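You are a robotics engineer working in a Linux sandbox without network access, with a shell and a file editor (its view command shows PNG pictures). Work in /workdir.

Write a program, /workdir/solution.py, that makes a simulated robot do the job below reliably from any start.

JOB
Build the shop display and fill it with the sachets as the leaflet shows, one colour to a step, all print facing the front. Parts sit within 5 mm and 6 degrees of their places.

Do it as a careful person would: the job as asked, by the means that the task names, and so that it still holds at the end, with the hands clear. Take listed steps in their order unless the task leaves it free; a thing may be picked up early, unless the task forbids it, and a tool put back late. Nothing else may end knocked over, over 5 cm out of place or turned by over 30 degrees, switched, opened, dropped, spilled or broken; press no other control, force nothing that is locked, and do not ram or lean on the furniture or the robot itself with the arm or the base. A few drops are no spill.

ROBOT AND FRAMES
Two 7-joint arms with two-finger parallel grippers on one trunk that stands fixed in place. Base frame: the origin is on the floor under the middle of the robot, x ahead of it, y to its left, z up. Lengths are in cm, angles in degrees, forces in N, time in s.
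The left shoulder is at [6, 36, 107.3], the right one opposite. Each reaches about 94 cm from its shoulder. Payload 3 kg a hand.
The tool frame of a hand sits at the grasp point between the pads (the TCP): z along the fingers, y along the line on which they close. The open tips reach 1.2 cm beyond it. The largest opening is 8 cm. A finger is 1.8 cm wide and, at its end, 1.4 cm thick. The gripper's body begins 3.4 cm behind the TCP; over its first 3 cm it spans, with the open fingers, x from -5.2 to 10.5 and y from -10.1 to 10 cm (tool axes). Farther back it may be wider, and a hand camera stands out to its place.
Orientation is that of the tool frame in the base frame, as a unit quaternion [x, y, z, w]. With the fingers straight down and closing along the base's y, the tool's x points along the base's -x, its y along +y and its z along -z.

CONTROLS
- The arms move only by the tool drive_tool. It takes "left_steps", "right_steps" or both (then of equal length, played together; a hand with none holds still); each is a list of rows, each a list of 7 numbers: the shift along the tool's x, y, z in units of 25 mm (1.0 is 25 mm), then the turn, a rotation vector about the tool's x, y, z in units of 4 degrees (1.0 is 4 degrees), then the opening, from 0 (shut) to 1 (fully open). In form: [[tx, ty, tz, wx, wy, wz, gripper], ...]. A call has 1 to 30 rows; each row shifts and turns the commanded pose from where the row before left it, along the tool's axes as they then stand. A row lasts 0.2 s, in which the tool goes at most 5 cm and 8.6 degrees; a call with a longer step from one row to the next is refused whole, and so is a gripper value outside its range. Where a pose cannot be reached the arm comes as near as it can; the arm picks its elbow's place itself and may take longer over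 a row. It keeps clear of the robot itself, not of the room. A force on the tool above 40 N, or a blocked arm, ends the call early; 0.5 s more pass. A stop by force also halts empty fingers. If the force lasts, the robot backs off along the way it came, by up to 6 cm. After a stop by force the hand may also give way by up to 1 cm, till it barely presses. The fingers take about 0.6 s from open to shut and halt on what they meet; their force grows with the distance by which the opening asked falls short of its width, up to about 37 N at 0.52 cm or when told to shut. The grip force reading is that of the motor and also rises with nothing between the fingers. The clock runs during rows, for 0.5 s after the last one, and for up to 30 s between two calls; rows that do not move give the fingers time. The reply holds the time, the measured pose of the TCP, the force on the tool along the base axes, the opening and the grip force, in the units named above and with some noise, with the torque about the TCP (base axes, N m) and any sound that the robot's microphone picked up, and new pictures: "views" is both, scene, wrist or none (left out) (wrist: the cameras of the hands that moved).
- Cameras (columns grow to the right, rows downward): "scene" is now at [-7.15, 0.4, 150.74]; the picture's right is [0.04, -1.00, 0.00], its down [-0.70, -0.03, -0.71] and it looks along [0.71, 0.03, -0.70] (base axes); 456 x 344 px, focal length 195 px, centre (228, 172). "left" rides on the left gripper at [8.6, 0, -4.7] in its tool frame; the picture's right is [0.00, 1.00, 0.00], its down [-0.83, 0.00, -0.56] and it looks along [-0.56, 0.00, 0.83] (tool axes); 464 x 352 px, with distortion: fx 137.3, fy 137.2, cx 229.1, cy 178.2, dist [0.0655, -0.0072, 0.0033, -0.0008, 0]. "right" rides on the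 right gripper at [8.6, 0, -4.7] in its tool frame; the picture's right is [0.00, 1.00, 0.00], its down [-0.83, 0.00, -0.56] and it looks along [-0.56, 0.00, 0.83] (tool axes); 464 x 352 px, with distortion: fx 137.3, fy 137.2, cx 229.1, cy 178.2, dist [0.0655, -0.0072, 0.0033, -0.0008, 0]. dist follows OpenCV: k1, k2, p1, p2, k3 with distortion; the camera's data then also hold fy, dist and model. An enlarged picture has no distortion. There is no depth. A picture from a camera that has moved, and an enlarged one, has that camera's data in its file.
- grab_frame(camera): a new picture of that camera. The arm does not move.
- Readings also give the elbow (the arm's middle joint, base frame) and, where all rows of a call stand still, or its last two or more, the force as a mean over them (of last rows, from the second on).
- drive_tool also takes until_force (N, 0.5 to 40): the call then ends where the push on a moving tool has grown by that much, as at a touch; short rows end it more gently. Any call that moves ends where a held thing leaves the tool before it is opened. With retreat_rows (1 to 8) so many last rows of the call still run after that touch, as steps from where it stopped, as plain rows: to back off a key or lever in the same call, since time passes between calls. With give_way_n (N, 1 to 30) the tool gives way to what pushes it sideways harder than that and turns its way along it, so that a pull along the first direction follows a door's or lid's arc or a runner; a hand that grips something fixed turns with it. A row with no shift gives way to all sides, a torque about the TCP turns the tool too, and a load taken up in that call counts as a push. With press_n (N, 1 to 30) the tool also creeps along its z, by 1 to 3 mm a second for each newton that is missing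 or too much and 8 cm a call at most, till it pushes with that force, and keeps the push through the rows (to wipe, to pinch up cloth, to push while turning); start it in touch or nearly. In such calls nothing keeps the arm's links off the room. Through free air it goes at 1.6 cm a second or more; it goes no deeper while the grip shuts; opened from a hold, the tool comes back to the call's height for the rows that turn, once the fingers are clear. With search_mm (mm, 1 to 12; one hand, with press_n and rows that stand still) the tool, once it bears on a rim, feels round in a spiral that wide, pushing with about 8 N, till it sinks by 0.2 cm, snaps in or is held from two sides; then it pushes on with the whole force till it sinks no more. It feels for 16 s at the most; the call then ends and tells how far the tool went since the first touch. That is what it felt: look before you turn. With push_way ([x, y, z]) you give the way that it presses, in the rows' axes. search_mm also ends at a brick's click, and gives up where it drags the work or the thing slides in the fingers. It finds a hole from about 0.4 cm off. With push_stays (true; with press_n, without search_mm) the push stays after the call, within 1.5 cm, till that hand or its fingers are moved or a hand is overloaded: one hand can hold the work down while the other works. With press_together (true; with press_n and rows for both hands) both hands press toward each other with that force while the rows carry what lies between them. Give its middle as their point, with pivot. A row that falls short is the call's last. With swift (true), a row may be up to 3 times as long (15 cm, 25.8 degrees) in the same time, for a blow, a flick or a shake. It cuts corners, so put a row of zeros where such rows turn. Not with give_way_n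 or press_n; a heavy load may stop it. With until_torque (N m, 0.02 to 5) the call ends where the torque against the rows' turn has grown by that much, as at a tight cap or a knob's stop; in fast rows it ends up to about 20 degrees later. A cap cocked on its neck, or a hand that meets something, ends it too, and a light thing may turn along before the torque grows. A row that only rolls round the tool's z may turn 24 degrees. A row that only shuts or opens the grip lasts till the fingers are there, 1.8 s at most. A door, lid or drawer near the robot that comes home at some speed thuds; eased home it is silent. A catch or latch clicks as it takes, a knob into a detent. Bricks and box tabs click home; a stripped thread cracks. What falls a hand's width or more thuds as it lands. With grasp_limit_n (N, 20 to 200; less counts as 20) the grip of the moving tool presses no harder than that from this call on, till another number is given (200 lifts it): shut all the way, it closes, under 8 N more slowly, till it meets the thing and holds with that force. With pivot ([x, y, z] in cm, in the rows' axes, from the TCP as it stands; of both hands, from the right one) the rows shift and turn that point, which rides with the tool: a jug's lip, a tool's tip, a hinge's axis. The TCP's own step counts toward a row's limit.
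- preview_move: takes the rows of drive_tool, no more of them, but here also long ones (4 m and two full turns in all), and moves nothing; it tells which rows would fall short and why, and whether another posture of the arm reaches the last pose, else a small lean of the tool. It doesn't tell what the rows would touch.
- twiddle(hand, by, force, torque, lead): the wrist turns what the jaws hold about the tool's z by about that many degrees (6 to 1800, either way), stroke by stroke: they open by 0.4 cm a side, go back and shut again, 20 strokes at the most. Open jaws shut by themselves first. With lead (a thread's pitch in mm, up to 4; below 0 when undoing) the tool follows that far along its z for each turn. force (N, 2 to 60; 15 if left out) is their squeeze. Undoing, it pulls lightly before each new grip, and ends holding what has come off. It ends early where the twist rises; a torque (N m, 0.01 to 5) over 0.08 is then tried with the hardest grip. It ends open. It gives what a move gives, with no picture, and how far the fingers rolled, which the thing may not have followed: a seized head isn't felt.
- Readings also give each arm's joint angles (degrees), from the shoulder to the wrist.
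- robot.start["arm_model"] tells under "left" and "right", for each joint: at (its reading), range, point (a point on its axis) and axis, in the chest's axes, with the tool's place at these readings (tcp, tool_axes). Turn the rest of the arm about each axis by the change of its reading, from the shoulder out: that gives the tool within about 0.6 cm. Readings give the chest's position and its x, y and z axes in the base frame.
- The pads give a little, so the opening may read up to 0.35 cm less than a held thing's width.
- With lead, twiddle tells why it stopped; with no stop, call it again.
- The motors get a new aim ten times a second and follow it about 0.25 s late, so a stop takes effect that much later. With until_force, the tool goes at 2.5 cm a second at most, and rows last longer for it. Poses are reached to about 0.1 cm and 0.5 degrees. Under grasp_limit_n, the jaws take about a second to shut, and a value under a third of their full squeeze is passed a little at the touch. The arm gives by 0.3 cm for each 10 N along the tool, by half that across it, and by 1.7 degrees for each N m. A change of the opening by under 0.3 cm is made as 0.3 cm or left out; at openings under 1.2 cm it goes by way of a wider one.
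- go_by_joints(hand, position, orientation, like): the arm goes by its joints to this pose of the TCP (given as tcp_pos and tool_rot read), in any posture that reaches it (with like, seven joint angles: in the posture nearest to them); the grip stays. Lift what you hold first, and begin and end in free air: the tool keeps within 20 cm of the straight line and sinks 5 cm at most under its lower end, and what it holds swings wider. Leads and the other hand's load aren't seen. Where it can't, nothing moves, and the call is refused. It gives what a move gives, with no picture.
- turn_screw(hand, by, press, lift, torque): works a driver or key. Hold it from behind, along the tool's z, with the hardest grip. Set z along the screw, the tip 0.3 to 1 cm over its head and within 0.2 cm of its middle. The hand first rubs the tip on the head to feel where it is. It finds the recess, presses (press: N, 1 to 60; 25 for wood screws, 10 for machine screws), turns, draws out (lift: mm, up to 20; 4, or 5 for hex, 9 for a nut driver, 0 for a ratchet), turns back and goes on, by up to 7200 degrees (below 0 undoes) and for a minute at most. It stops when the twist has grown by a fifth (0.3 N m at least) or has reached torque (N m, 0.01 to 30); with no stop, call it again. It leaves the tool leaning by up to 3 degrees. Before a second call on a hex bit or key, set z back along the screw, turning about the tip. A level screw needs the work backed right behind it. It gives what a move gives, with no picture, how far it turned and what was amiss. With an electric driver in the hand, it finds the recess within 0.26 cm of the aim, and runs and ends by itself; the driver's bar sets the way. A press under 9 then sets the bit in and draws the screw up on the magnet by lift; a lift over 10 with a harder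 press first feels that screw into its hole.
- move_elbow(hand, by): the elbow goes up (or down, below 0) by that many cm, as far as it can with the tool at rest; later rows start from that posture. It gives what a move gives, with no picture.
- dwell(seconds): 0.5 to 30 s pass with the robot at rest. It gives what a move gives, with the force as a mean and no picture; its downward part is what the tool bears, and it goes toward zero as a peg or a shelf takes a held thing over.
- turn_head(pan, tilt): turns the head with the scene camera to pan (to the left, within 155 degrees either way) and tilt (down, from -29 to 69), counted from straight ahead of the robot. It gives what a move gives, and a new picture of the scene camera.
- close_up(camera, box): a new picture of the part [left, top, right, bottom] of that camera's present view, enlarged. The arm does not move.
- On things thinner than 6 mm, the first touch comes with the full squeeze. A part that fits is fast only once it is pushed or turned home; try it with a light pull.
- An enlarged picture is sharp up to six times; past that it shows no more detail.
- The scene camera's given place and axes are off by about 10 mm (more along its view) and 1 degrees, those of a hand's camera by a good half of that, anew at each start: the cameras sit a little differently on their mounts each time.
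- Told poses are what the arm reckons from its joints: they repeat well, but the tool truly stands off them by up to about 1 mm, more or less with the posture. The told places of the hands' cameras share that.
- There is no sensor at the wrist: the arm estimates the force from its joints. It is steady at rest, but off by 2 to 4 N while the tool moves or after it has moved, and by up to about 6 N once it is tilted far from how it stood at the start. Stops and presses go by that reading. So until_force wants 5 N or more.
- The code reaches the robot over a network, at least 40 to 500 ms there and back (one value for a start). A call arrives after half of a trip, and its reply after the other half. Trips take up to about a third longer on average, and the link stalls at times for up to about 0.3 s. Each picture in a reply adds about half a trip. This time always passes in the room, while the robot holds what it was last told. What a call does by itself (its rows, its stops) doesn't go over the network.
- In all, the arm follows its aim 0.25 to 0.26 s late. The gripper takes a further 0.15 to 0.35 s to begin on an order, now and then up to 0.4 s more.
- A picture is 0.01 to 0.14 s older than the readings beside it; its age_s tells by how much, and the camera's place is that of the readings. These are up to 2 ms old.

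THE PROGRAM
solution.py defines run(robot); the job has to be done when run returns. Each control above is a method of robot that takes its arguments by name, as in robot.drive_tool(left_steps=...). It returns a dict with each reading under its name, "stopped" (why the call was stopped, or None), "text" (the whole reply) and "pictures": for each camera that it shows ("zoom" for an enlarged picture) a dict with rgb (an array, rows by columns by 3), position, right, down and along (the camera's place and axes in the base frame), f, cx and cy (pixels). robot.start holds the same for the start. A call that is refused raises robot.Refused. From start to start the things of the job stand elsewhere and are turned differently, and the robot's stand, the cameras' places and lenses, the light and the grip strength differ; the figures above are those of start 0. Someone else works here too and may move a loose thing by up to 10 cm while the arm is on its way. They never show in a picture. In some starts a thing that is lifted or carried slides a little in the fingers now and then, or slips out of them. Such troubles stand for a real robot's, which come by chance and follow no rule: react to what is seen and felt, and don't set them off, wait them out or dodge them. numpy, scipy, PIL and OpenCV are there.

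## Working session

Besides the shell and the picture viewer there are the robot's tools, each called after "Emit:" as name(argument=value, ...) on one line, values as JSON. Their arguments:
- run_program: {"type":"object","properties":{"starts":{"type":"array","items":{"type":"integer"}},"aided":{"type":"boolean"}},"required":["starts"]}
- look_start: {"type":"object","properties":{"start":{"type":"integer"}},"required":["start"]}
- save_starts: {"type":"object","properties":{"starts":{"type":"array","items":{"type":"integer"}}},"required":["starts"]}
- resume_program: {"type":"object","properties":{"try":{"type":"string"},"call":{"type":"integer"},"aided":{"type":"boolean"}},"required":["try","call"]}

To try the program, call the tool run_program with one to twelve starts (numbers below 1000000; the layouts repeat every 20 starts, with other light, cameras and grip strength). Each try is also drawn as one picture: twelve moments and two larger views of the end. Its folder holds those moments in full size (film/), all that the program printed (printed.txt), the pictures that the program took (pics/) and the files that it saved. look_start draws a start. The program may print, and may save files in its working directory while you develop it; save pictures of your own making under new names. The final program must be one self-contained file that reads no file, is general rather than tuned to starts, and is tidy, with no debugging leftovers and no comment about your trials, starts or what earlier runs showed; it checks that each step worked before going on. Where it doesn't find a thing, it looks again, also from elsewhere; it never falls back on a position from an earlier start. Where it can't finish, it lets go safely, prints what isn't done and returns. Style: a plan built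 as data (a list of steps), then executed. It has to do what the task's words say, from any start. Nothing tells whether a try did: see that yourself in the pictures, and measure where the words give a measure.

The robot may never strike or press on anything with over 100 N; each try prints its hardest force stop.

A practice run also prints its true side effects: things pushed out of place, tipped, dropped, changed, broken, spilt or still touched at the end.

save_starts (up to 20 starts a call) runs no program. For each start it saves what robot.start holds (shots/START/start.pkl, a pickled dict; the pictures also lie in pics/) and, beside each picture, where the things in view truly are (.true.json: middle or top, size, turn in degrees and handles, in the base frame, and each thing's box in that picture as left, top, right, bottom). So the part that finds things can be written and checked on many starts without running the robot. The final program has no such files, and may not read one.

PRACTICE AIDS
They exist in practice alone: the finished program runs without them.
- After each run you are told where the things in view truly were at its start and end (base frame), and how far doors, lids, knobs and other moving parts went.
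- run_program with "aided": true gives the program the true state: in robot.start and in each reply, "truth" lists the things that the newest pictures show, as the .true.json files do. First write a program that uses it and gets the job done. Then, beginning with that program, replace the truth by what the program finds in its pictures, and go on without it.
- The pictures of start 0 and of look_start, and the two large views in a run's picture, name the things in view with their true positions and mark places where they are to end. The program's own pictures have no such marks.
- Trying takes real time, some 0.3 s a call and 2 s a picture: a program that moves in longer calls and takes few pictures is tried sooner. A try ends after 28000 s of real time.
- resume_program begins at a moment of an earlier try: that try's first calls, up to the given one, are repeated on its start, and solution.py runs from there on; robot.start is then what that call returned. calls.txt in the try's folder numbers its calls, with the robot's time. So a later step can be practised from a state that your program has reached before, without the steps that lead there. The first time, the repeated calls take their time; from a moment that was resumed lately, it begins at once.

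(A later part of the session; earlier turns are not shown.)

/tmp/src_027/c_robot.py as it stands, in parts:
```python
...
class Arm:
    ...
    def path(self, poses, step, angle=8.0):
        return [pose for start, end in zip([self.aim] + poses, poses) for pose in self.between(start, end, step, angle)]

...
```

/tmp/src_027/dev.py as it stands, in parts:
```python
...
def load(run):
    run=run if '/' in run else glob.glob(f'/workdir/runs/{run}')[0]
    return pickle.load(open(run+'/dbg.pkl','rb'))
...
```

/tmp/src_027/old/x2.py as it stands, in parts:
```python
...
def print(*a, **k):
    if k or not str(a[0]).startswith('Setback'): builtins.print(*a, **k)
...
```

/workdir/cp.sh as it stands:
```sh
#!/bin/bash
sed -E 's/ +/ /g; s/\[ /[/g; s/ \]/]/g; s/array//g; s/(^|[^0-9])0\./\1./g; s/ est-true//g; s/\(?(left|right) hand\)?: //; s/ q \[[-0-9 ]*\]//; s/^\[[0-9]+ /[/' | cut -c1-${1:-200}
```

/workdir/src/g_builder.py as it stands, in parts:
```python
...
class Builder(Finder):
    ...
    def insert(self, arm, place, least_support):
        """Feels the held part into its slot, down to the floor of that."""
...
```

View /workdir/pics/m.png

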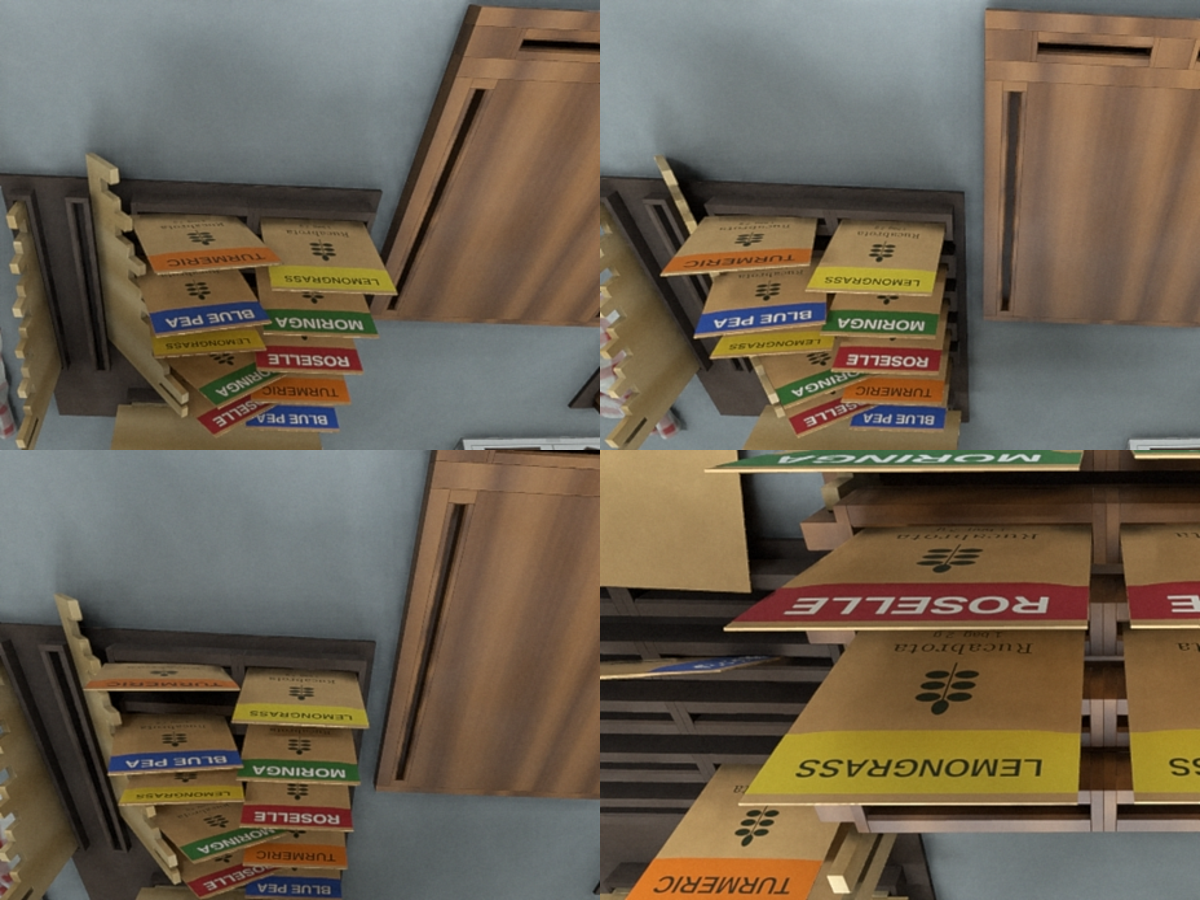

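```bash
cd /workdir && grep -E '^\[' runs/028_start107/log.txt | sed -n '465,508p;892,941p;967,1021p' | grep -v "preview\|mv . \[ *52\. \|watch" | ./cp.sh 170 | grep -v "follow base\|entry\|seat \|mv l" | head -100
```

```text
[c418 s65] STEP 15 set in the right green sachet
[c418 s66] sachet grip .45 2.0 1.9 2.0
[c420 s66] mv r [77.8 -35.28 87.13] err [.08 -.09 .11] .2 F [-.2 -1.6 1.1] w 1.9
[c421 s66] follow rack [.67, .67, .67] [.08 -.12 . . . -.04] 
[c421 s66] leans yellow sachet [(9, -4), (-9, 7), (-10, 7), (-18, 4), (-17, 2), (4, -4), (4, -4), (5, -5), (6, -5), (9, -6)] <sachet [.04 -.27 .01] yaw -94.0 tilt 6>
[c421 s66] leans green sachet [(9, 0), (-32, 8), (-11, 3), (-13, 3), (-14, 3), (5, 0), (-12, -2), (6, -5), (6, -5), (-2, -8)] <sachet [.55 -.89 -.86] yaw -95.0 tilt 16>
[c421 s66] leans red sachet [(-29, 0), (-36, 8), (-32, 6), (-31, 4), (-31, 3), (-33, 0), (-29, -2), (-20, -6), (-17, -7), (-17, -8)] <sachet [-.14 -2.8 -1.43] yaw -98.0 t
[c421 s66] look green sachet True .6 5.13 <sachet [.55 -.89 -.86] yaw -95.0 tilt 16>
[c421 s67] sachet grip .2 2.0 2.3 2.0
[c422 s67] mv r [77.17 -35.36 87.13] err [.05 -.01 .1] .1 F [-.4 .1 -1.4] w 2.3
[c423 s67] mv r [77.4 -35.38 82.59] err [-.02 -.04 .02] .3 F [-2. -.3 -.1] w 2.3
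[c424 s67] mv r [77.4 -35.38 82.59] err [-.01 -.04 .02] .3 F [-1.7 -.3 .2] w .28
[c425 s67] mv r [77.31 -35.38 85.39] err [-.05 -.03 .04] .3 F [.2 -.7 .2] w .28
[c425 s67] drawn green sachet .2 .0
[c427 s67] mv r [60.32 -12.2 88.72] err [-.03 -.08 .03] .3 F [-1.3 -.5 .6] w .28
[c429 s67] inhand [-. -.27 .76 -3.8 . .] [-9, 9] [.65, .5] <sachet [.01 -.87 -.14] yaw -93.0 tilt 15> <base [. -.06 .] yaw -93.0 tilt 0>
[c430 s68] mv r [60.25 -13.1 87.23] err [-.05 -.1 .08] .2 F [-2.6 -1.2 -.8] w .28
[c431 s68] mv r [60.28 -12.48 85.9] err [-.05 -.06 .09] .3 F [-.2 .4 .7] w .28
[c432 s68] mv r [60.28 -12.48 84.2] err [.04 .02 1.34] .1 F [.8 -.9 .9] w .28 STOP row 6 touch
[c433 s68] mv r [60.32 -12.46 87.95] err [-.1 -.1 -.02] .2 F [.3 -.7 -.1] w .28
[c434 s68] mv r [60.27 -12.54 87.95] err [-.02 -.13 -.07] .3 F [-.5 .6 .2] w .28
[c436 s68] inhand [. -.47 .01 -3.59 . -.] [15, 20] [.65, .8] <sachet [. -.94 -.18] yaw -93.0 tilt 13> <base [.03 -.08 .] yaw -93.0 tilt 0>
[c437 s69] mv r [60.26 -13.23 87.2] err [.02 -.08 -.02] .2 F [-1.7 -1.5 1.9] w .28
[c438 s69] mv r [60.28 -12.63 85.94] err [-.03 -.11 -.04] .1 F [.6 -.8 1.6] w .28
[c439 s69] mv r [60.28 -12.63 84.24] err [. -.07 .46] .1 F [.7 -1.4 .4] w .28 STOP row 7 touch
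[c440 s69] mv r [60.29 -12.47 84.7] err [-. -.04 .03] .3 F [-.2 -3.8 1.3] w .28
[c441 s69] mv r [60.29 -12.47 84.7] err [-.03 .02 .03] .3 F [.3 -1.7 .4] w .59
[c442 s69] mv r [60.29 -12.47 84.7] err [-.03 .02 .03] .3 F [.2 -1.3 .3] w 1.37
[c443 s69] mv r [60.29 -12.47 87.7] err [-.04 .01 .01] .3 F [-1.7 -1.3 -2.] w 1.37
[c444 s69] mv r [60.29 -12.47 91.7] err [-.04 .03 -.03] .3 F [-2.8 -.8 -.4] w 2.97
[c446 s69] let go [. .03 -. -.01 .22 .06] [47, 43] [1.0, .95] <sachet [.04 -.26 .01] yaw -92.0 tilt 0> <base [.02 -.03 .] yaw -93.0 tilt 0>
[c446 s70] placed ('sachet', 0, -1) .98 49.66 [. -.29 -. -.01 .22 .14] <sachet [.04 -.26 .01] yaw -92.0 tilt 0>
[c446 s70] seated? [49.66 -18.49 -9.46] 0
[c787 s116] STEP 21 set in the right yellow sachet
[c787 s117] sachet grip -.41 2.0 2.3 2.0
[c789 s117] mv r [72.54 -34.97 87.01] err [.01 .04 -.04] .4 F [-1.9 -2.8 2.3] w 2.32
[c790 s117] follow rack [.51, .51, .51] [-.16 -.16 . . . .21] 
[c790 s117] look yellow sachet False .32 -3.9 <sachet [.08 -.13 -.01] yaw -93.0 tilt 6>
[c792 s118] mv r [67.95 -34.7 99.61] err [.04 -.05 -.03] .4 F [-.9 -2.2 1.6] w 7.98
[c793 s118] follow rack [.77] [-.25 .01 . . . .28] 
[c793 s119] sachet grip -.23 2.0 2.3 2.0
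[c795 s119] mv r [72.04 -34.91 87.09] err [-. .05 .] .4 F [.1 -2.4 -1.3] w 1.93
[c796 s119] mv r [72.04 -34.91 84.09] err [-.01 .04 -.03] .4 F [.6 -1.6 2.1] w 1.93
[c797 s119] mv r [70.11 -34.78 83.9] err [-.01 .03 -.06] .4 F [1.3 -2.2 1.7] w 1.93
[c798 s119] mv r [72.04 -34.91 87.09] err [-.03 .01 -.13] .4 F [.5 -2.5 -2.2] w 1.93
[c800 s119] mv r [72.31 -34.97 87.01] err [-.06 .02 .] .4 F [-.6 -.5 -.4] w 1.93
[c801 s119] follow rack [.49, .48, .48] [.08 -.18 . . . -.03] 
[c801 s119] look yellow sachet False .63 6.05 <sachet [-.16 -.12 -.01] yaw -93.0 tilt 6>
[c803 s120] mv r [67.72 -34.71 99.61] err [.05 -.07 -.04] .2 F [1.2 -1. -1.] w 7.95
[c804 s120] follow rack [.77] [.01 -.03 . . . -.05] 
[c804 s121] sachet grip .45 2.0 1.9 2.0
[c806 s121] mv r [72.96 -35.02 87.07] err [.01 -.01 -.02] .5 F [-2.4 .7 .9] w 1.9
[c807 s121] mv r [72.96 -35.02 87.07] err [.01 -.02 -.02] .5 F [-2.1 .7 1.] w 1.9
[c808 s121] mv r [73.52 -35.01 82.59] err [-.05 .04 -.02] .5 F [-2.1 .3 -.5] w 1.9
[c809 s121] mv r [73.52 -35.01 82.59] err [-.04 .05 -.01] .5 F [-1.9 .5 -.5] w .17
[c810 s121] mv r [73.43 -35. 85.39] err [-.02 .05 .06] .5 F [-.8 -.4 -1.9] w .17
[c810 s121] drawn yellow sachet -1.4 .0
[c812 s121] mv r [66.5 -12.42 91.89] err [-.04 -. .13] .2 F [-2. .3 1.] w .17
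[c814 s121] inhand [-. .18 .09 .83 . .] [24, 20] [.99, .52] <sachet [-. -.14 .01] yaw -92.0 tilt 0> <base [.01 -.19 .] yaw -92.0 tilt 0>
[c815 s122] mv r [66.46 -13.07 91.11] err [-.02 -.04 .11] .4 F [-1.7 -.3 -.8] w .17
[c816 s122] mv r [66.5 -12.48 89.72] err [-.06 -. .07] .3 F [-2.3 -1. -1.1] w .17
[c817 s122] mv r [66.5 -12.48 88.02] err [-.03 .07 .37] .6 F [-1.3 -2.4 5.9] w .17
[c818 s122] mv r [66.5 -12.35 88.02] err [-.03 -.05 .37] .6 F [-1. -2.2 5.6] w .17
[c819 s122] mv r [66.5 -12.35 88.02] err [-.03 -.04 .38] .6 F [-.9 -2.2 .6] w .53
[c820 s122] mv r [66.5 -12.35 88.02] err [-.03 -.04 .38] .6 F [-1.1 -2.1 .4] w 1.23
[c821 s122] mv r [66.5 -12.35 91.02] err [-.09 -.04 .12] .3 F [-1.4 -.4 .9] w 1.23
[c822 s122] mv r [66.5 -12.35 95.02] err [-.08 -.08 .15] .3 F [-3.2 -1.7 .4] w 3.02
[c824 s122] let go [.03 -.02 .04 .01 2.8 .] [-20, 64] [1.0, .83] <sachet [.06 -.1 .04] yaw -92.0 tilt 3> <base [.02 -.1 .] yaw -92.0 tilt 0>
[c824 s123] placed ('sachet', 2, -1) .92 66.46 [.01 -.07 .04 .01 2.8 -.04] <sachet [.06 -.1 .04] yaw -92.0 tilt 3>
[c824 s123] seated? [66.46 -13.37 5.91] 0
[c842 s126] STEP 23 set in the left blue sachet
[c842 s127] sachet grip -.2 22.0 1.9 6.5
[c844 s127] mv r [82.56 -26.15 87.13] err [.02 .02 -.09] .3 F [. -2.2 .3] w 1.85
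[c845 s127] follow rack [.43, .41, .43] [.1 -.12 . . . .18] 
[c845 s127] look blue sachet False .91 36.2 <sachet [-.01 -.11 .07] yaw -93.0 tilt 6>
[c847 s128] mv r [67.72 -34.73 99.61] err [.04 -.03 .02] .4 F [-1.2 -1.3 .1] w 8.01
[c848 s128] follow rack [.79] [.01 .03 . . . .03] 
[c848 s129] sachet grip -.18 22.0 1.9 6.5
[c850 s129] mv r [79.87 -25.96 87.12] err [-.05 .02 -.06] .3 F [-.2 -1.5 .7] w 1.93
[c851 s129] mv r [79.87 -25.96 84.12] err [-.05 .04 .03] .3 F [.4 -1.4 .3] w 1.93
[c852 s129] mv r [77.86 -25.82 83.9] err [. -.01 .01] .3 F [-.6 -3.6 -.5] w 1.93
[c853 s129] mv r [79.87 -25.96 87.12] err [-. .01 .01] .3 F [1.9 -1.6 -.2] w 1.93
[c855 s129] mv r [83.43 -26.18 87.13] err [-.07 -.04 -.04] .4 F [-.9 -2.7 .7] w 1.93
[c856 s129] mv r [83.43 -26.18 84.13] err [.04 .01 .05] .3 F [.5 -2.6 1.7] w 1.93
[c857 s129] mv r [81.45 -26.03 83.9] err [-.03 -.06 .03] .3 F [.3 -.8 -1.1] w 1.93
[c858 s129] mv r [83.43 -26.18 87.13] err [-.07 -.07 .03] .4 F [1. -3. -2.4] w 1.93
[c860 s129] mv r [82.57 -26.13 87.13] err [-.06 -.04 .04] .5 F [.8 -1.9 .6] w 1.93
[c861 s129] follow rack [.47, .47, .47] [.11 -.16 . . . .12] 
[c861 s129] look blue sachet False .69 10.61 <sachet [.05 -.02 -.] yaw -93.0 tilt 6>
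[c863 s130] mv r [67.73 -34.71 99.61] err [-.01 -.06 .04] .3 F [-1.4 -1.6 -.5] w 8.01
[c864 s130] follow rack [.79] [.01 -.01 . . . -.02] 
[c864 s131] sachet grip .4 11.0 1.9 6.0
[c866 s131] mv r [80.78 -26. 87.06] err [-.04 -.01 -.03] .4 F [-.5 -1.8 1.1] w 1.93
[c867 s131] mv r [80.78 -26. 87.06] err [-.04 -.03 -.02] .4 F [-.8 -1.7 .9] w 1.93
[c868 s131] mv r [80.65 -25.99 82.55] err [-.03 .06 -.02] .3 F [-1.5 -1.3 .3] w 1.93
[c869 s131] mv r [80.65 -25.99 82.55] err [-.04 .05 .02] .4 F [.1 . 1.5] w .17
[c870 s131] mv r [80.36 -25.98 85.34] err [-.02 -.01 .02] .3 F [-1.3 -2.1 -1.] w .17
[c870 s131] drawn blue sachet -1.0 .0
[c872 s131] mv r [69.75 -2.99 93.52] err [-.04 -.01 .13] .5 F [-1.5 -2.6 1.4] w .17
[c874 s131] inhand [-. .02 .12 .08 -. .] [48, 44] [.98, .98] <sachet [.03 -.14 .05] yaw -92.0 tilt 1> <base [.02 -.13 .] yaw -92.0 tilt 0>
```

```bash
cd /workdir && grep -E '^\[' runs/028_start107/log.txt | sed -n '640,828p' | grep -v "preview\|mv . \[ *52\. \|watch" | ./cp.sh 150 | awk '/mv/ && !/STOP/ {sub(/ err .* F/," F")} {print}' | grep -v "follow base" | cut -c1-150 | head -130
```

```text
[c555 s87] mv r [45.34 -7.33 102.85] F [-.5 -1.6 1.7] w 7.98
[c557 s87] inspect red sachet [-28.98 -7.38 -9.38 11.82] .62 [. -.02 2.98 -.08 -.08 -90.] <sachet [1.03 -.59 1.16] yaw -167.0 tilt 90>
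[c559 s88] mv l [53. 13.42 91.63] F [-1.2 -1.4 .6] w .36
[c561 s88] mv r [45.37 -7.38 105.09] F [-.2 .6 .3] w 7.98
[c563 s88] inspect red sachet [6.78 4.98 -5.21 -8.31] .64 [. .09 2.96 -.01 -.01 -90.] <sachet [-1.08 .24 1.12] yaw -75.0 tilt 90>
[c565 s89] mv l [53. 13.42 91.63] F [. -1.1 .4] w .36
[c567 s89] inspect red sachet [6.29 4.49 -7.35 -20.55] .61 [. .09 2.95 .03 .03 -90.] <sachet [-1.09 -.12 1.1] yaw -79.0 tilt 90>
[c571 s90] mv l [63.33 -12.35 87.77] F [1.7 -1.4 1.2] w .36
[c573 s90] mv r [51.96 -25.92 98.46] F [.2 -1.6 .7] w 7.98
[c575 s90] inhand [-. -.15 .06 -.41 -. -.] [-10, -14] [.28, .32] <sachet [-.05 -1.25 1.18] yaw 175.0 tilt 90> <base [.01 .15 .] yaw -93.0 tilt 0>
[c576 s91] mv l [63.19 -12.4 87.03] F [1.4 .6 .6] w .36
[c577 s91] mv l [63.26 -11.95 85.66] err [-.02 -.2 .66] .8 F [-.4 -1.7 1.1] w .36 STOP row 17 touch
[c577 s91] entry red sachet 0 False 2.11 [.05 .06 -.05] [-.4 -1.7 1.1]
[c578 s91] mv l [63.24 -12.15 87.71] F [-1.9 -.9 -.8] w .36
[c579 s91] mv l [63.21 -12.01 87.71] F [-1.2 -.8 -1.] w .36
[c581 s91] inhand [. .13 -.02 .96 . .] [-9, -13] [.22, .31] <sachet [-.04 -1.17 1.15] yaw 103.0 tilt 91> <base [-.02 .16 .] yaw -93.0 tilt 0>
[c581 s92] TROUBLE the red sachet does not hang in the hand as it should
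[c585 s93] mv l [53. 13.66 91.63] F [.1 -1.4 2.] w .36
[c586 s93] mv l [53. 13.66 91.63] F [.1 -.1 2.] w .36
[c588 s93] mv r [45.45 -7.06 105.18] F [.6 -1.4 .9] w 7.98
[c590 s93] inspect red sachet [-2.75 -24.94 13.65 -4.74] .65 [. .05 7.38 126.68 126.68 -1.32] <sachet [1.15 -.67 1.13] yaw 165.0 tilt 91>
[c592 s94] mv l [53. 13.66 91.63] F [-.9 .3 .2] w .36
[c594 s94] inspect red sachet [5.68 7.48 -6.71 -4.51] .64 [. -.15 7.52 126.78 126.78 -1.09] <sachet [-1.04 .2 1.02] yaw -14.0 tilt 91>
[c596 s95] mv l [53. 13.66 91.63] F [-.3 -1.7 2.3] w .36
[c598 s95] inspect red sachet [-3.34 -24.72 13.85 -4.54] .66 [. .06 7.38 126.7 126.7 -1.28] <sachet [1.04 -.72 1.15] yaw 142.0 tilt 91>
[c602 s96] handover red sachet True .3 [. . 9.67 127.28 -127.28 .] [54.68 16.51 93.9 9.23 -100.18 84.04] 91.37 87.88 84
[c604 s96] mv l [54.68 16.51 93.9] F [-.8 -1.4 .4] w .36
[c606 s96] mv r [47.72 -5.1 94.38] F [.8 2.1 2.7] w 2.32
[c607 s96] mv r [47.72 -5.1 94.38] F [1.4 1.9 2.4] w 2.32
[c608 s96] mv r [47.72 4.9 94.38] F [2.5 -.7 1.8] w 2.32
[c611 s97] mv r [48.73 6.58 94.4] F [2.8 -1.3 2.6] w 2.32
[c612 s97] mv r [51.32 10.85 94.21] F [1.4 .7 .9] w 2.32
[c613 s97] mv r [51.32 10.85 94.21] F [.3 .9 .7] w .36
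[c614 s97] mv l [54.69 16.53 93.89] F [-2.1 -.4 .8] w 2.35
[c615 s97] mv l [58.7 33.45 93.7] F [-1.1 .2 2.] w 2.35
[c619 s97] mv r [63.13 -11.98 89.97] F [-.6 -1. -.1] w .36
[c621 s97] mv l [51.94 10.95 98.43] F [-.2 .5 -.9] w 8.01
[c623 s97] inhand [. -.11 .07 -.45 . -.] [0, -6] [.26, .65] <sachet [.03 -1.43 -1.01] yaw 50.0 tilt 90> <base [-.01 -.09 .] yaw -93.0 tilt 0>
[c624 s98] mv r [63.18 -12.8 89.22] F [-.1 -.6 2.1] w .36
[c625 s98] mv r [63.28 -12.23 87.93] F [-3.3 .7 .9] w .36
[c625 s98] entry red sachet 0 True 1.5 [.07 -.01 .02] [-3.3 .7 .9]
[c626 s98] mv r [63.28 -12.23 86.23] F [.4 1.3 4.4] w .36
[c626 s98] seat [.09 .04 .02 .28 -.23 -.19] [.4 1.3 4.4]
[c627 s98] mv r [63.28 -12.08 86.23] F [-.1 -1.1 5.5] w .36
[c628 s98] mv r [63.28 -12.08 86.23] F [-.6 -.1 .6] w .53
[c629 s98] mv r [63.28 -12.08 86.23] F [-.7 .3 .4] w 1.43
[c630 s98] mv r [63.28 -12.08 89.23] F [-2. -2.3 -1.2] w 1.43
[c631 s98] mv r [63.28 -12.08 93.23] F [-1.9 -1.8 -.4] w 3.02
[c633 s98] let go [-.01 . -. -. -.16 -.01] [-15, -19] [.02, .56] <sachet [-2.11 -.96 -.29] yaw -15.0 tilt 96> <base [-. -.04 .] yaw -93.0 tilt 0>
[c633 s99] placed ('sachet', 1, -1) .33 -14.98 [.01 -.1 -. -. -.16 .01] <sachet [-2.11 -.96 -.29] yaw -15.0 tilt 96>
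[c633 s99] seated? [-14.98 -32.79 -16.81] 0
[c637 s99] mv r [50.31 -17.69 101.79] F [-.2 .2 -.7] w 8.01
[c640 s99] mv r [49.52 1.23 101.79] F [-1. -1.7 -.1] w 8.01
[c641 s99] let go [.01 .03 . .05 13.77 -.14] [-54, -54] [.08, .15] <sachet [-.85 -.89 -.44] yaw -15.0 tilt 96> <base [-.02 .02 .] yaw -93.0 tilt 0>
[c641 s100] seated? [-46.88 -59.87 -59.21] 0
[c641 s100] TROUBLE the red sachet does not show in its place
[c644 s101] unwound right [-53.5 -1.6 23.8 125.1 1. 56.3 -30.3]
[c646 s101] mv r [53.53 -21.16 102.5] F [-.4 -.1 1.9] w 8.01
[c649 s101] mv r [63.53 -26.16 102.5] F [.6 -1.8 -1.5] w 8.01
[c652 s101] mv r [70.53 -17.16 102.5] F [-1.3 -1.7 -.6] w 8.01
[c655 s101] mv r [70.53 -7.16 102.5] F [-.5 -2.1 .3] w 8.01
[c658 s101] mv r [63.53 1.84 102.5] F [-1.8 -1. -.9] w 8.01
[c661 s101] mv r [53.53 -3.16 102.5] F [-.1 .3 1.] w 8.01
[c664 s101] mv r [61.53 -12.16 102.5] F [-1.2 .4 .3] w 8.01
[c665 s101] search red sachet 135.66 .96 [64.73 -16.52 82.02 -34.27 -104.03 -118.32] <sachet [-.07 -.06 .25] yaw -15.0 tilt 96>
[c666 s102] grip red sachet right 2.97 (1, 15, 2.0, .87, .67) [. 3.35 4.37 69.28 69.28 -69.28] 16.93 2.43
[c668 s102] mv r [69.05 -13.27 89.22] F [-1.4 -2.1 1.] w 2.46
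[c669 s102] look red sachet True .97 22.41 <sachet [.15 -.35 .25] yaw -15.0 tilt 96>
[c670 s103] mv r [69.29 -13.51 89.22] F [-4.1 -.2 2.5] w 2.46
[c671 s103] mv r [67.02 -12.92 85.38] F [-1.8 .3 .2] w 2.46
[c672 s103] mv r [67.02 -12.92 85.38] F [-5. -.8 2.7] w .56
[c673 s103] mv r [67.02 -12.92 87.88] F [-2.1 -1.3 -.5] w .34
[c675 s103] mv r [53. -28.47 91.63] F [-.3 -1.1 .] w .34
[c677 s103] mv l [46.07 -7.29 103.96] F [-.2 .5 .4] w 8.01
[c679 s103] inspect red sachet [37.46 34.49 18.02 3.07] .86 [. 3.72 3.99 69.36 69.36 -69.23] <sachet [-. .03 .03] yaw -164.0 tilt 91>
[c681 s104] mv r [53. -28.47 91.63] F [.7 -1.9 .2] w .34
[c683 s104] mv l [44.12 -7.95 103.71] F [-.1 .2 -.7] w 8.01
[c685 s104] inspect red sachet [13.52 63.76 51.54 43.92] .91 [. 3.71 3.93 69.73 69.73 -68.99] <sachet [-.05 -.07 .01] yaw 18.0 tilt 91>
[c709 s105] handover red sachet True .3 [. . 9.67 127.28 127.28 .] [54.97 12.15 94.42 .22 -139.45 -84.04] 64.25 75.7 32
[c711 s105] mv r [54.72 7.08 94.42] F [.6 .1 2.1] w .34
[c712 s105] mv r [54.97 12.15 94.42] F [-.7 2.4 3.3] w .34
[c714 s105] mv l [44.35 23.94 95.24] F [1.7 1.9 -2.9] w 2.3
[c715 s105] mv l [44.35 13.94 95.24] F [1.8 3.3 -2.] w 2.3
[c718 s106] mv l [46.29 14.13 94.77] F [-1.1 .2 -1.4] w 2.3
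[c719 s106] mv l [51.08 14.86 93.52] F [-.4 2.1 -1.4] w 2.3
[c720 s106] mv l [51.08 14.86 93.52] F [-.6 1.8 -1.5] w .2
[c721 s106] mv r [54.99 12.17 94.4] F [.2 1.4 1.5] w 2.35
[c722 s106] mv r [57.02 -4.74 97.87] F [-1.6 1.6 1.1] w 2.35
[c725 s106] unwound right [-53.3 -1.6 23.7 125.1 .6 56.2 -30.]
[c727 s106] mv l [63.12 -12.07 89.97] F [-1.8 -.7 2.1] w .2
[c729 s106] mv r [51.89 -25.82 98.46] F [-.1 -1.4 .1] w 8.01
[c731 s106] inhand [-. -. .1 -.51 -. -.] [35, 31] [.97, .84] <sachet [.02 -.02 -.04] yaw -92.0 tilt 0> <base [-. .04 .] yaw -92.0 tilt 0>
[c732 s107] mv l [63.41 -12.72 89.18] F [-2.2 . 2.6] w .2
[c733 s107] mv l [63.41 -12.13 87.86] F [.1 -.6 2.4] w .2
[c733 s107] entry red sachet 0 True 1.53 [-.01 .01 -.02] [.1 -.6 2.4]
[c734 s107] mv l [63.41 -12.13 86.16] F [.2 .3 5.4] w .2
[c734 s107] seat [.09 -.06 .05 -.1 -.4 .15] [.2 .3 5.4]
[c735 s107] mv l [63.42 -12.08 86.16] F [-.2 -.8 5.] w .2
[c736 s107] mv l [63.42 -12.08 86.16] F [.4 -.3 1.6] w .39
[c737 s107] mv l [63.42 -12.08 86.16] F [.4 -.3 1.6] w 1.29
[c738 s107] mv l [63.42 -12.08 89.16] F [-.4 1.2 .8] w 1.29
[c739 s107] mv l [63.42 -12.08 93.16] F [-1. .4 .1] w 3.0
[c741 s107] let go [.01 .09 .02 -.02 2.99 -.03] [80, 73] [.97, .9] <sachet [.01 .02 .02] yaw -92.0 tilt 3> <base [-.01 .02 .] yaw -92.0 tilt 0>
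[c741 s108] placed ('sachet', 1, -1) .93 77.74 [-.02 .11 .02 -.02 2.99 -.04] <sachet [.01 .02 .02] yaw -92.0 tilt 3>
[c741 s108] seated? [77.74 -21.05 -4.21] 0
[c741 s108] STEP 19 rest the red sachets forward
```

```bash
cd /workdir && cat src/z_debug.py | head -67; python3 - <<'E'
import pickle
try:
    import sys; sys.path.insert(0,'runs/028_start107')
    d=pickle.load(open('runs/028_start107/dbg.pkl','rb'))
    print(type(d), len(d))
    if isinstance(d,dict): print(list(d)[:10])
except Exception as e: print('ERR',e)
E
```

```text
import sys as _sys, pickle as _pk, time as _tm, traceback as _tb
np.set_printoptions(precision=2, suppress=True, linewidth=250, legacy='1.25')
_D = dict(log=None, t=0, shots=[], new=[], snaps=[], truth={}, job=None, n=0)
def ps(T): return np.r_[T[:3, 3], turn_of(T)]
def dlog(*a):
    if _D['log'] is None: _D['log'] = open('log.txt', 'w')
    print(f"[{_D['t']:.0f} c{_D['n']} s{len(_D['snaps'])}]", *[round(x, 2) if isinstance(x, float) else x for x in a], file=_D['log'], flush=True)
def dmove(arm, aim, reply, options):
    extra = {k: v for k, v in reply.items() if not k.startswith(('left_', 'right_', 'chest', 'head', 'stopped')) and 'joints allow' not in k and k not in ('t', 'text', 'pictures', 'truth', 'stopped')}
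    dlog('  mv', arm.name[0], aim[:3, 3], 'err', arm.pose[:3, 3] - aim[:3, 3], round(gap(aim, arm.pose)[1], 1), 'F', arm.force, 'w', arm.width, 'q', arm.joints.astype(int), *(['STOP', reply['stopped'].split(';')[0][11:150].replace('the force on the tool changed by as much as was asked', 'touch')] if reply['stopped'] else []), *(['EXTRA', extra] if extra else []))
def djob(job): _D['job'] = job
def dshot(shot, reply):
    shot.number = len(_D['shots']); _D['new'].append(shot)
    _D['shots'].append(dict(camera=shot.camera, pic={k: v for k, v in reply['pictures']['zoom'].items() if k != 'rgb'}, robot=[(p.pose, p.boxes) for p in shot.robot_parts],
                            jpg=cv2.imencode('.jpg', shot.rgb, [cv2.IMWRITE_JPEG_QUALITY, 96, cv2.IMWRITE_JPEG_SAMPLING_FACTOR, cv2.IMWRITE_JPEG_SAMPLING_FACTOR_444])[1]))
    if 'truth' in reply:
        if _D.get('tt') != _D['t']: _D['truth'] = {}
        _D['tt'] = _D['t']
        _D['truth'].update({tuple(t['centre']): t for t in reply['truth']})
def dtruth(part):
    l = [t for t in _D['truth'].values() if part.kind in t['name']]
    if not l or part.pose is None: return ''
    t = min(l, key=lambda t: np.linalg.norm(part.centre - t['centre']))
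    return f"<{part.kind} est-true {part.centre - t['centre']} yaw {t['yaw']} tilt {t['tilt']}>"
def dsnap(tag, **more):
    j = _D['job']; ix = {t: i for i, t in enumerate(j.scene)}
    _D['snaps'].append(dict(more, step=_D.get('step'), lost={ix[p]: T for p, T in j.lost.items()}, extra=dict(rack_home=j.rack_home), unread=[ix[p] for p in j.unread], keep=[(k.pose, k.boxes) for k in j.keep_out], aims={a.name: a.aim for a in j.arms}, lens=dict(j.cameras.lenses['scene'], rgb=None), tag=tag, t=_D['t'], call=_D['n'], shots=[(s.number, s.slack) for s in _D['new']], mounts=dict(j.cameras.mounts), truth=list(_D['truth'].values()),
        things=[(t.kind, t.colour, None if t.pose is None else t.pose.copy()) for t in j.scene], seats={ix[p]: (ix[c], T) for p, (c, T) in j.seats.items()}, built={k: ix[p] for k, p in j.built.items()},
        arms={a.name: (a.pose, a.width, ix.get(a.held), a.in_hand, a.opening) for a in (j.left, j.right)}))
    _D['new'] = []
def dskip(number):
    if _D.get('resume') and number == 0:
        j = _D['job']; s = _D['resume']; sc = j.scene
        for t, (kind, colour, pose) in zip(sc, s['things']): t.dress(colour); t.pose = pose
        j.seats = {sc[p]: (sc[c], T) for p, (c, T) in s['seats'].items()}; j.built = {k: sc[p] for k, p in s['built'].items()}
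        j.lost = {sc[p]: T for p, T in s['lost'].items()}
        j.keep_out = [Thing('obstacle', p, boxes=[(b, 'white') for b in bs]) for p, bs in s['keep']]
        j.cameras.mounts.update(s['mounts']); j.cameras.lenses['scene'] = dict(s['lens'], rgb=j.cameras.lenses['scene']['rgb'])
        for k, v in s.get('extra', {}).items(): setattr(j, k, v)
        for a in j.arms:
            _, _, h, a.in_hand, a.opening = s['arms'][a.name]; a.held = None if h is None else sc[h]; a.aim = s['aims'][a.name]
            a.read(j.robot.drive_tool(**{a.name + '_steps': a.rows([a.aim])}))
    if _D.get('resume') and number < _D['resume']['step']: return True
    if number > _D.get('last', 99): return True
    _D['step'] = number; dlog('STEP', number, PLAN[number][0]); dsnap('step')
class _Robot:
    def __init__(s, r): s._r = r; s.start = _D.get('start') or r.start; s.Refused = r.Refused
    def __getattr__(s, n):
        def f(**k):
            _D['n'] += 1
            r = getattr(s._r, n)(**k)
            _D['t'] = r.get('t', _D['t']); return r
        return f
_run = run
def run(robot):
    t0 = _tm.time()
    try: _run(_Robot(robot))
    except BaseException:
        dlog('CRASH', ' < '.join(f'{f.name}:{f.lineno}' for f in _tb.extract_tb(_sys.exc_info()[2])[::-1]), repr(_sys.exc_info()[1])); print(_tb.format_exc()[-90:])
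    finally:
        dlog('END real', _tm.time() - t0, 'cpu', _tm.process_time())
        try:
            j = _D['job']; j.cameras.shoot('scene', np.r_[outline(j.base), carry(j.base.pose, [(9, 0, 28)])], 2); j.overview(); dsnap('end')
        except BaseException: pass
        _pk.dump(dict(shots=_D['shots'], snaps=_D['snaps'], start=_D.get('start') or robot.start), open('dbg.pkl', 'wb'))
<class 'dict'> 3
['shots', 'snaps', 'start']
```

```bash
cd /workdir && cat src/e_bench.py
```

```text
# ---------------------------------------------------------------------------- the workplace


class Workplace:
    """What is known of the things on the table, and how the hands get about among them."""

    def __init__(self, robot):
        self.robot = robot
        self.arms = self.left, self.right = Arm(robot, "left"), Arm(robot, "right")
        self.left.partner, self.right.partner = self.right, self.left
        self.cameras = Cameras(robot, {arm.name: arm for arm in self.arms})
        self.carriers = self.base, self.rack, self.tray = [Thing(kind) for kind in CARRIERS]
        self.header = Thing("header")
        self.sides = [Thing("side") for _ in RACK_SIDES]
        self.rails = [Thing("rail") for _ in STEPS]
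        self.sachets = [Thing("sachet", colour="kraft") for _ in RACK]
        self.tags = [Thing("tag", colour=colour) for colour in ("white", "black")]
        self.parts = self.sides + self.rails + self.sachets + [self.header] + self.tags
        self.scene = self.carriers + self.parts
        places = zip(self.sides + self.sachets + [self.header], RACK_SIDES + RACK + [RACK_HEADER])
        self.holders = {part: (self.rack, shift(x, y, FLOOR)) for part, (x, y) in places}
        self.holders.update({tag: (self.tray, shift(x, y, FLOOR)) for tag, (x, y) in zip(self.tags, TRAY_TAGS)})
        self.seats = dict(self.holders)  # the parts that sit in a slot: their carrier and place on it
        self.built = {}  # the part at each place of the display
        self.lost = {}  # the last known pose of each part that has to be searched for
        self.unread = set()  # the loose parts of which it is not known where their print is
        self.rack_home = None  # where the rack stood, if it has been slid
        self.keep_out = []
        djob(self)  #D

    def group(self, carrier):
        """A carrier with the parts that sit in it."""
        return [carrier] + [part for part, (where, _) in self.seats.items() if where is carrier]

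    def goal(self, place):
        """The pose that a part is to have, going by where the parts that carry it stand."""
        kind, *where = place
        if kind == "side":
            return self.base.pose @ shift(SIDE_X, where[0] * SIDE_Y, FLOOR)
        if kind == "tag":
            return self.base.pose @ shift(TAG_X, where[0] * TAG_Y, FLOOR)
        on_base = inverse(self.base.pose)
        if kind == "sachet":
            x, y, _ = carry(on_base @ self.built["rail", where[0]].pose, (0, 0, 2.8))
            return self.base.pose @ shift(x, y + where[1] * POCKET_Y, 2 * FLOOR + STEPS[where[0]][1])
        x, z = STEPS[where[0]] if kind == "rail" else (HEADER_X, HEADER_Z)
        mouths = [carry(on_base @ self.built["side", s].pose, (x - SIDE_X, 0, z + MOUTHS[kind][0])) for s in (1, -1)]
        x, y, _ = np.mean(mouths, axis=0)
        return self.base.pose @ shift(x, y, FLOOR + z)

    def path_room(self, arm, poses, opening=None):
        """The least clearance of the hand and its load over some tool poses."""
        other = arm.partner
        others = [t for t in self.scene if t is not arm.held] + self.keep_out + other.outline()[:1]
        hand = hand_at(arm.pose, max(arm.width, arm.opening) if opening is None else opening)
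        least = np.inf
        for pose in poses:
            hand.pose = pose
            least = min(least, room(hand, others))
            if arm.held:
                arm.held.pose = pose @ arm.in_hand
                least = min(least, room(arm.held, others))
            if least < 0:
                break
        arm.stands_at(arm.pose)
        return least

    def jaw_room(self, part, pose, opening):
        """How far all other parts are from being between the fingers."""
        jaws = Thing("obstacle", pose, boxes=[box(0.9, opening / 2, (-3.4, TIP), "robot")])
        return room(jaws, [other for other in self.parts if other is not part])

    def route(self, arm, target, then=()):
        """The lowest free way to a target that the arm can follow: up, straight across or round the front, and down."""
        lowest, detours = max(arm.aim[2, 3], target[2, 3]), [0, 4, 8, 12]
        for cost, detour in itertools.product(np.arange(0, 48, 1.5), tuple(detours)):
            height = lowest + cost - 1.5 * detour
            if detour not in detours or height < lowest:
                continue
            over = [arm.drawn_in(shift(z=height - pose[2, 3]) @ pose, 71.3) for pose in (arm.aim, target)]
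            if detour:
                over[1:1] = [shift(min(over[0][0, 3], over[1][0, 3]) - detour - pose[0, 3]) @ pose for pose in over]
            across = over[:1] + [pose for pair in zip(over, over[1:]) for pose in arm.between(*pair, 2.0, 10.0)]
            ends = [self.path_room(arm, [pose]) for pose in (over[0], over[-1])]
            if min(ends) > 0.4 and self.path_room(arm, across[1:-1]) > min(1.5, 2 * min(ends)):
                if arm.can_follow([*over, target, *then]):
                    return [*over, target]
                detours.remove(detour)
        return None

    def travel(self, arm, target):
        route = self.route(arm, target)
        if not route and not arm.partner.held:
            self.park(arm.partner)
            route = self.route(arm, target)
        if not route:
            raise Trouble(f"the {arm.name} hand finds no way")
        arm.glide(*route, step=2.5 if arm.held else 3.0)

    def hover(self, arm, target):
        """Goes to a pose in free air, or as near to it as reach and room allow."""
        other = arm.partner
        if not other.held and clearance(hand_at(arm.drawn_in(target), OPEN), hand_at(other.pose, OPEN)) < 2:
            self.park(other)
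        for rise in range(30):
            pose = arm.drawn_in(shift(z=rise) @ target)
            if self.path_room(arm, [pose]) > 2:
                break
        if gap(arm.pose, pose)[0] > 1.5 or gap(arm.pose, pose)[1] > 5:
            self.travel(arm, pose)

    def park(self, arm):
        """Takes a hand aside, and its arm back to an easy posture."""
        place = shift(52, 62 * arm.side, 104) @ DOWN
        if gap(arm.pose, place)[0] > 1.5:
            route = self.route(arm, place)
            if route:
                arm.glide(*route)
            else:
                arm.move(shift(-5, 0, max(TABLE + 40 - arm.aim[2, 3], 0)) @ arm.aim, until_force=15)
        if arm.wound_up() or gap(arm.pose, place)[0] > 1.5:
            arm.swing_to(place)

    def view(self, arm, *aspect):
        arm.opening = OPEN
        self.hover(arm, arm.viewing(*aspect))

    def watch(self, arm, busy):
        """Sets a free hand's camera beside the display, well clear of the other hand at work in a given pose."""
        for yaw, distance in ((52, 38), (55, 42), (60, 46), (68, 50), (75, 56)):
            aspect = carry(self.base.pose, (0, 0, 9)), -yaw * arm.side, 60, distance, 20
            hand = hand_at(arm.viewing(*aspect), OPEN)
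            if all(clearance(hand, hand_at(shift(z=z) @ busy, OPEN)) > 5 for z in (0, 8)):
                break
        dlog("watch", yaw, distance)  #D
        self.view(arm, *aspect)
```

```bash
cd /workdir && python3 - <<'E'
import pickle,numpy as np
d=pickle.load(open('runs/028_start107/dbg.pkl','rb'))
last={}
for i,s in enumerate(d['snaps']):
    out=[]
    for t in s['truth']:
        if 'sachet' in t['name'] and t['centre'][1]<-20 and (t['tilt']>9):
            out.append((t['name'][:6],[round(c,1) for c in t['centre']],t['tilt']))
    key=str([(o[0],o[2]) for o in out])
    if out and key!=last.get('k'):
        print(i,s['tag'],s['call'],out)
        last['k']=key
E
```

```text
19 ring 110 [('moring', [77.4, -33.8, 79.2], 37), ('rosell', [80.9, -34.0, 79.2], 37), ('lemong', [73.7, -35.4, 78.5], 12), ('blue p', [70.7, -35.6, 78.7], 16)]
23 ring 163 [('moring', [77.3, -34.3, 79.1], 33), ('rosell', [80.9, -34.0, 79.2], 37), ('blue p', [70.6, -35.6, 78.7], 16)]
26 ring 195 [('moring', [77.3, -34.8, 79.1], 28), ('rosell', [80.9, -34.0, 79.2], 37), ('blue p', [70.6, -35.6, 78.7], 16)]
29 ring 227 [('moring', [77.3, -35.0, 79.0], 26), ('rosell', [80.9, -34.0, 79.2], 37), ('blue p', [70.6, -35.6, 78.7], 16)]
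31 inspect 241 [('moring', [77.2, -34.5, 78.7], 16), ('rosell', [80.8, -35.1, 78.7], 17), ('blue p', [70.6, -34.1, 78.7], 15)]
38 display 280 [('moring', [77.2, -34.5, 78.7], 16), ('rosell', [80.9, -32.8, 79.2], 38), ('blue p', [69.6, -29.8, 79.2], 70)]
63 display 408 [('moring', [77.2, -34.5, 78.7], 16), ('rosell', [80.9, -32.8, 79.2], 38), ('blue p', [69.7, -28.6, 78.5], 95)]
67 display 429 [('rosell', [80.9, -32.8, 79.2], 38), ('blue p', [69.7, -28.6, 78.5], 95)]
80 display 501 [('blue p', [69.8, -28.6, 78.5], 95)]
82 inspect 510 [('rosell', [55.5, -27.2, 88.2], 37), ('blue p', [69.8, -28.6, 78.5], 95)]
84 handover 527 [('blue p', [69.8, -28.6, 78.5], 95)]
103 inspect 679 [('rosell', [54.0, -27.9, 88.0], 91), ('blue p', [69.8, -28.6, 78.5], 95)]
105 handover 717 [('blue p', [69.8, -28.6, 78.5], 95)]
114 display 777 [('blue p', [69.0, -28.0, 78.2], 102)]
129 look 861 [('blue p', [68.9, -28.0, 78.2], 101)]
```

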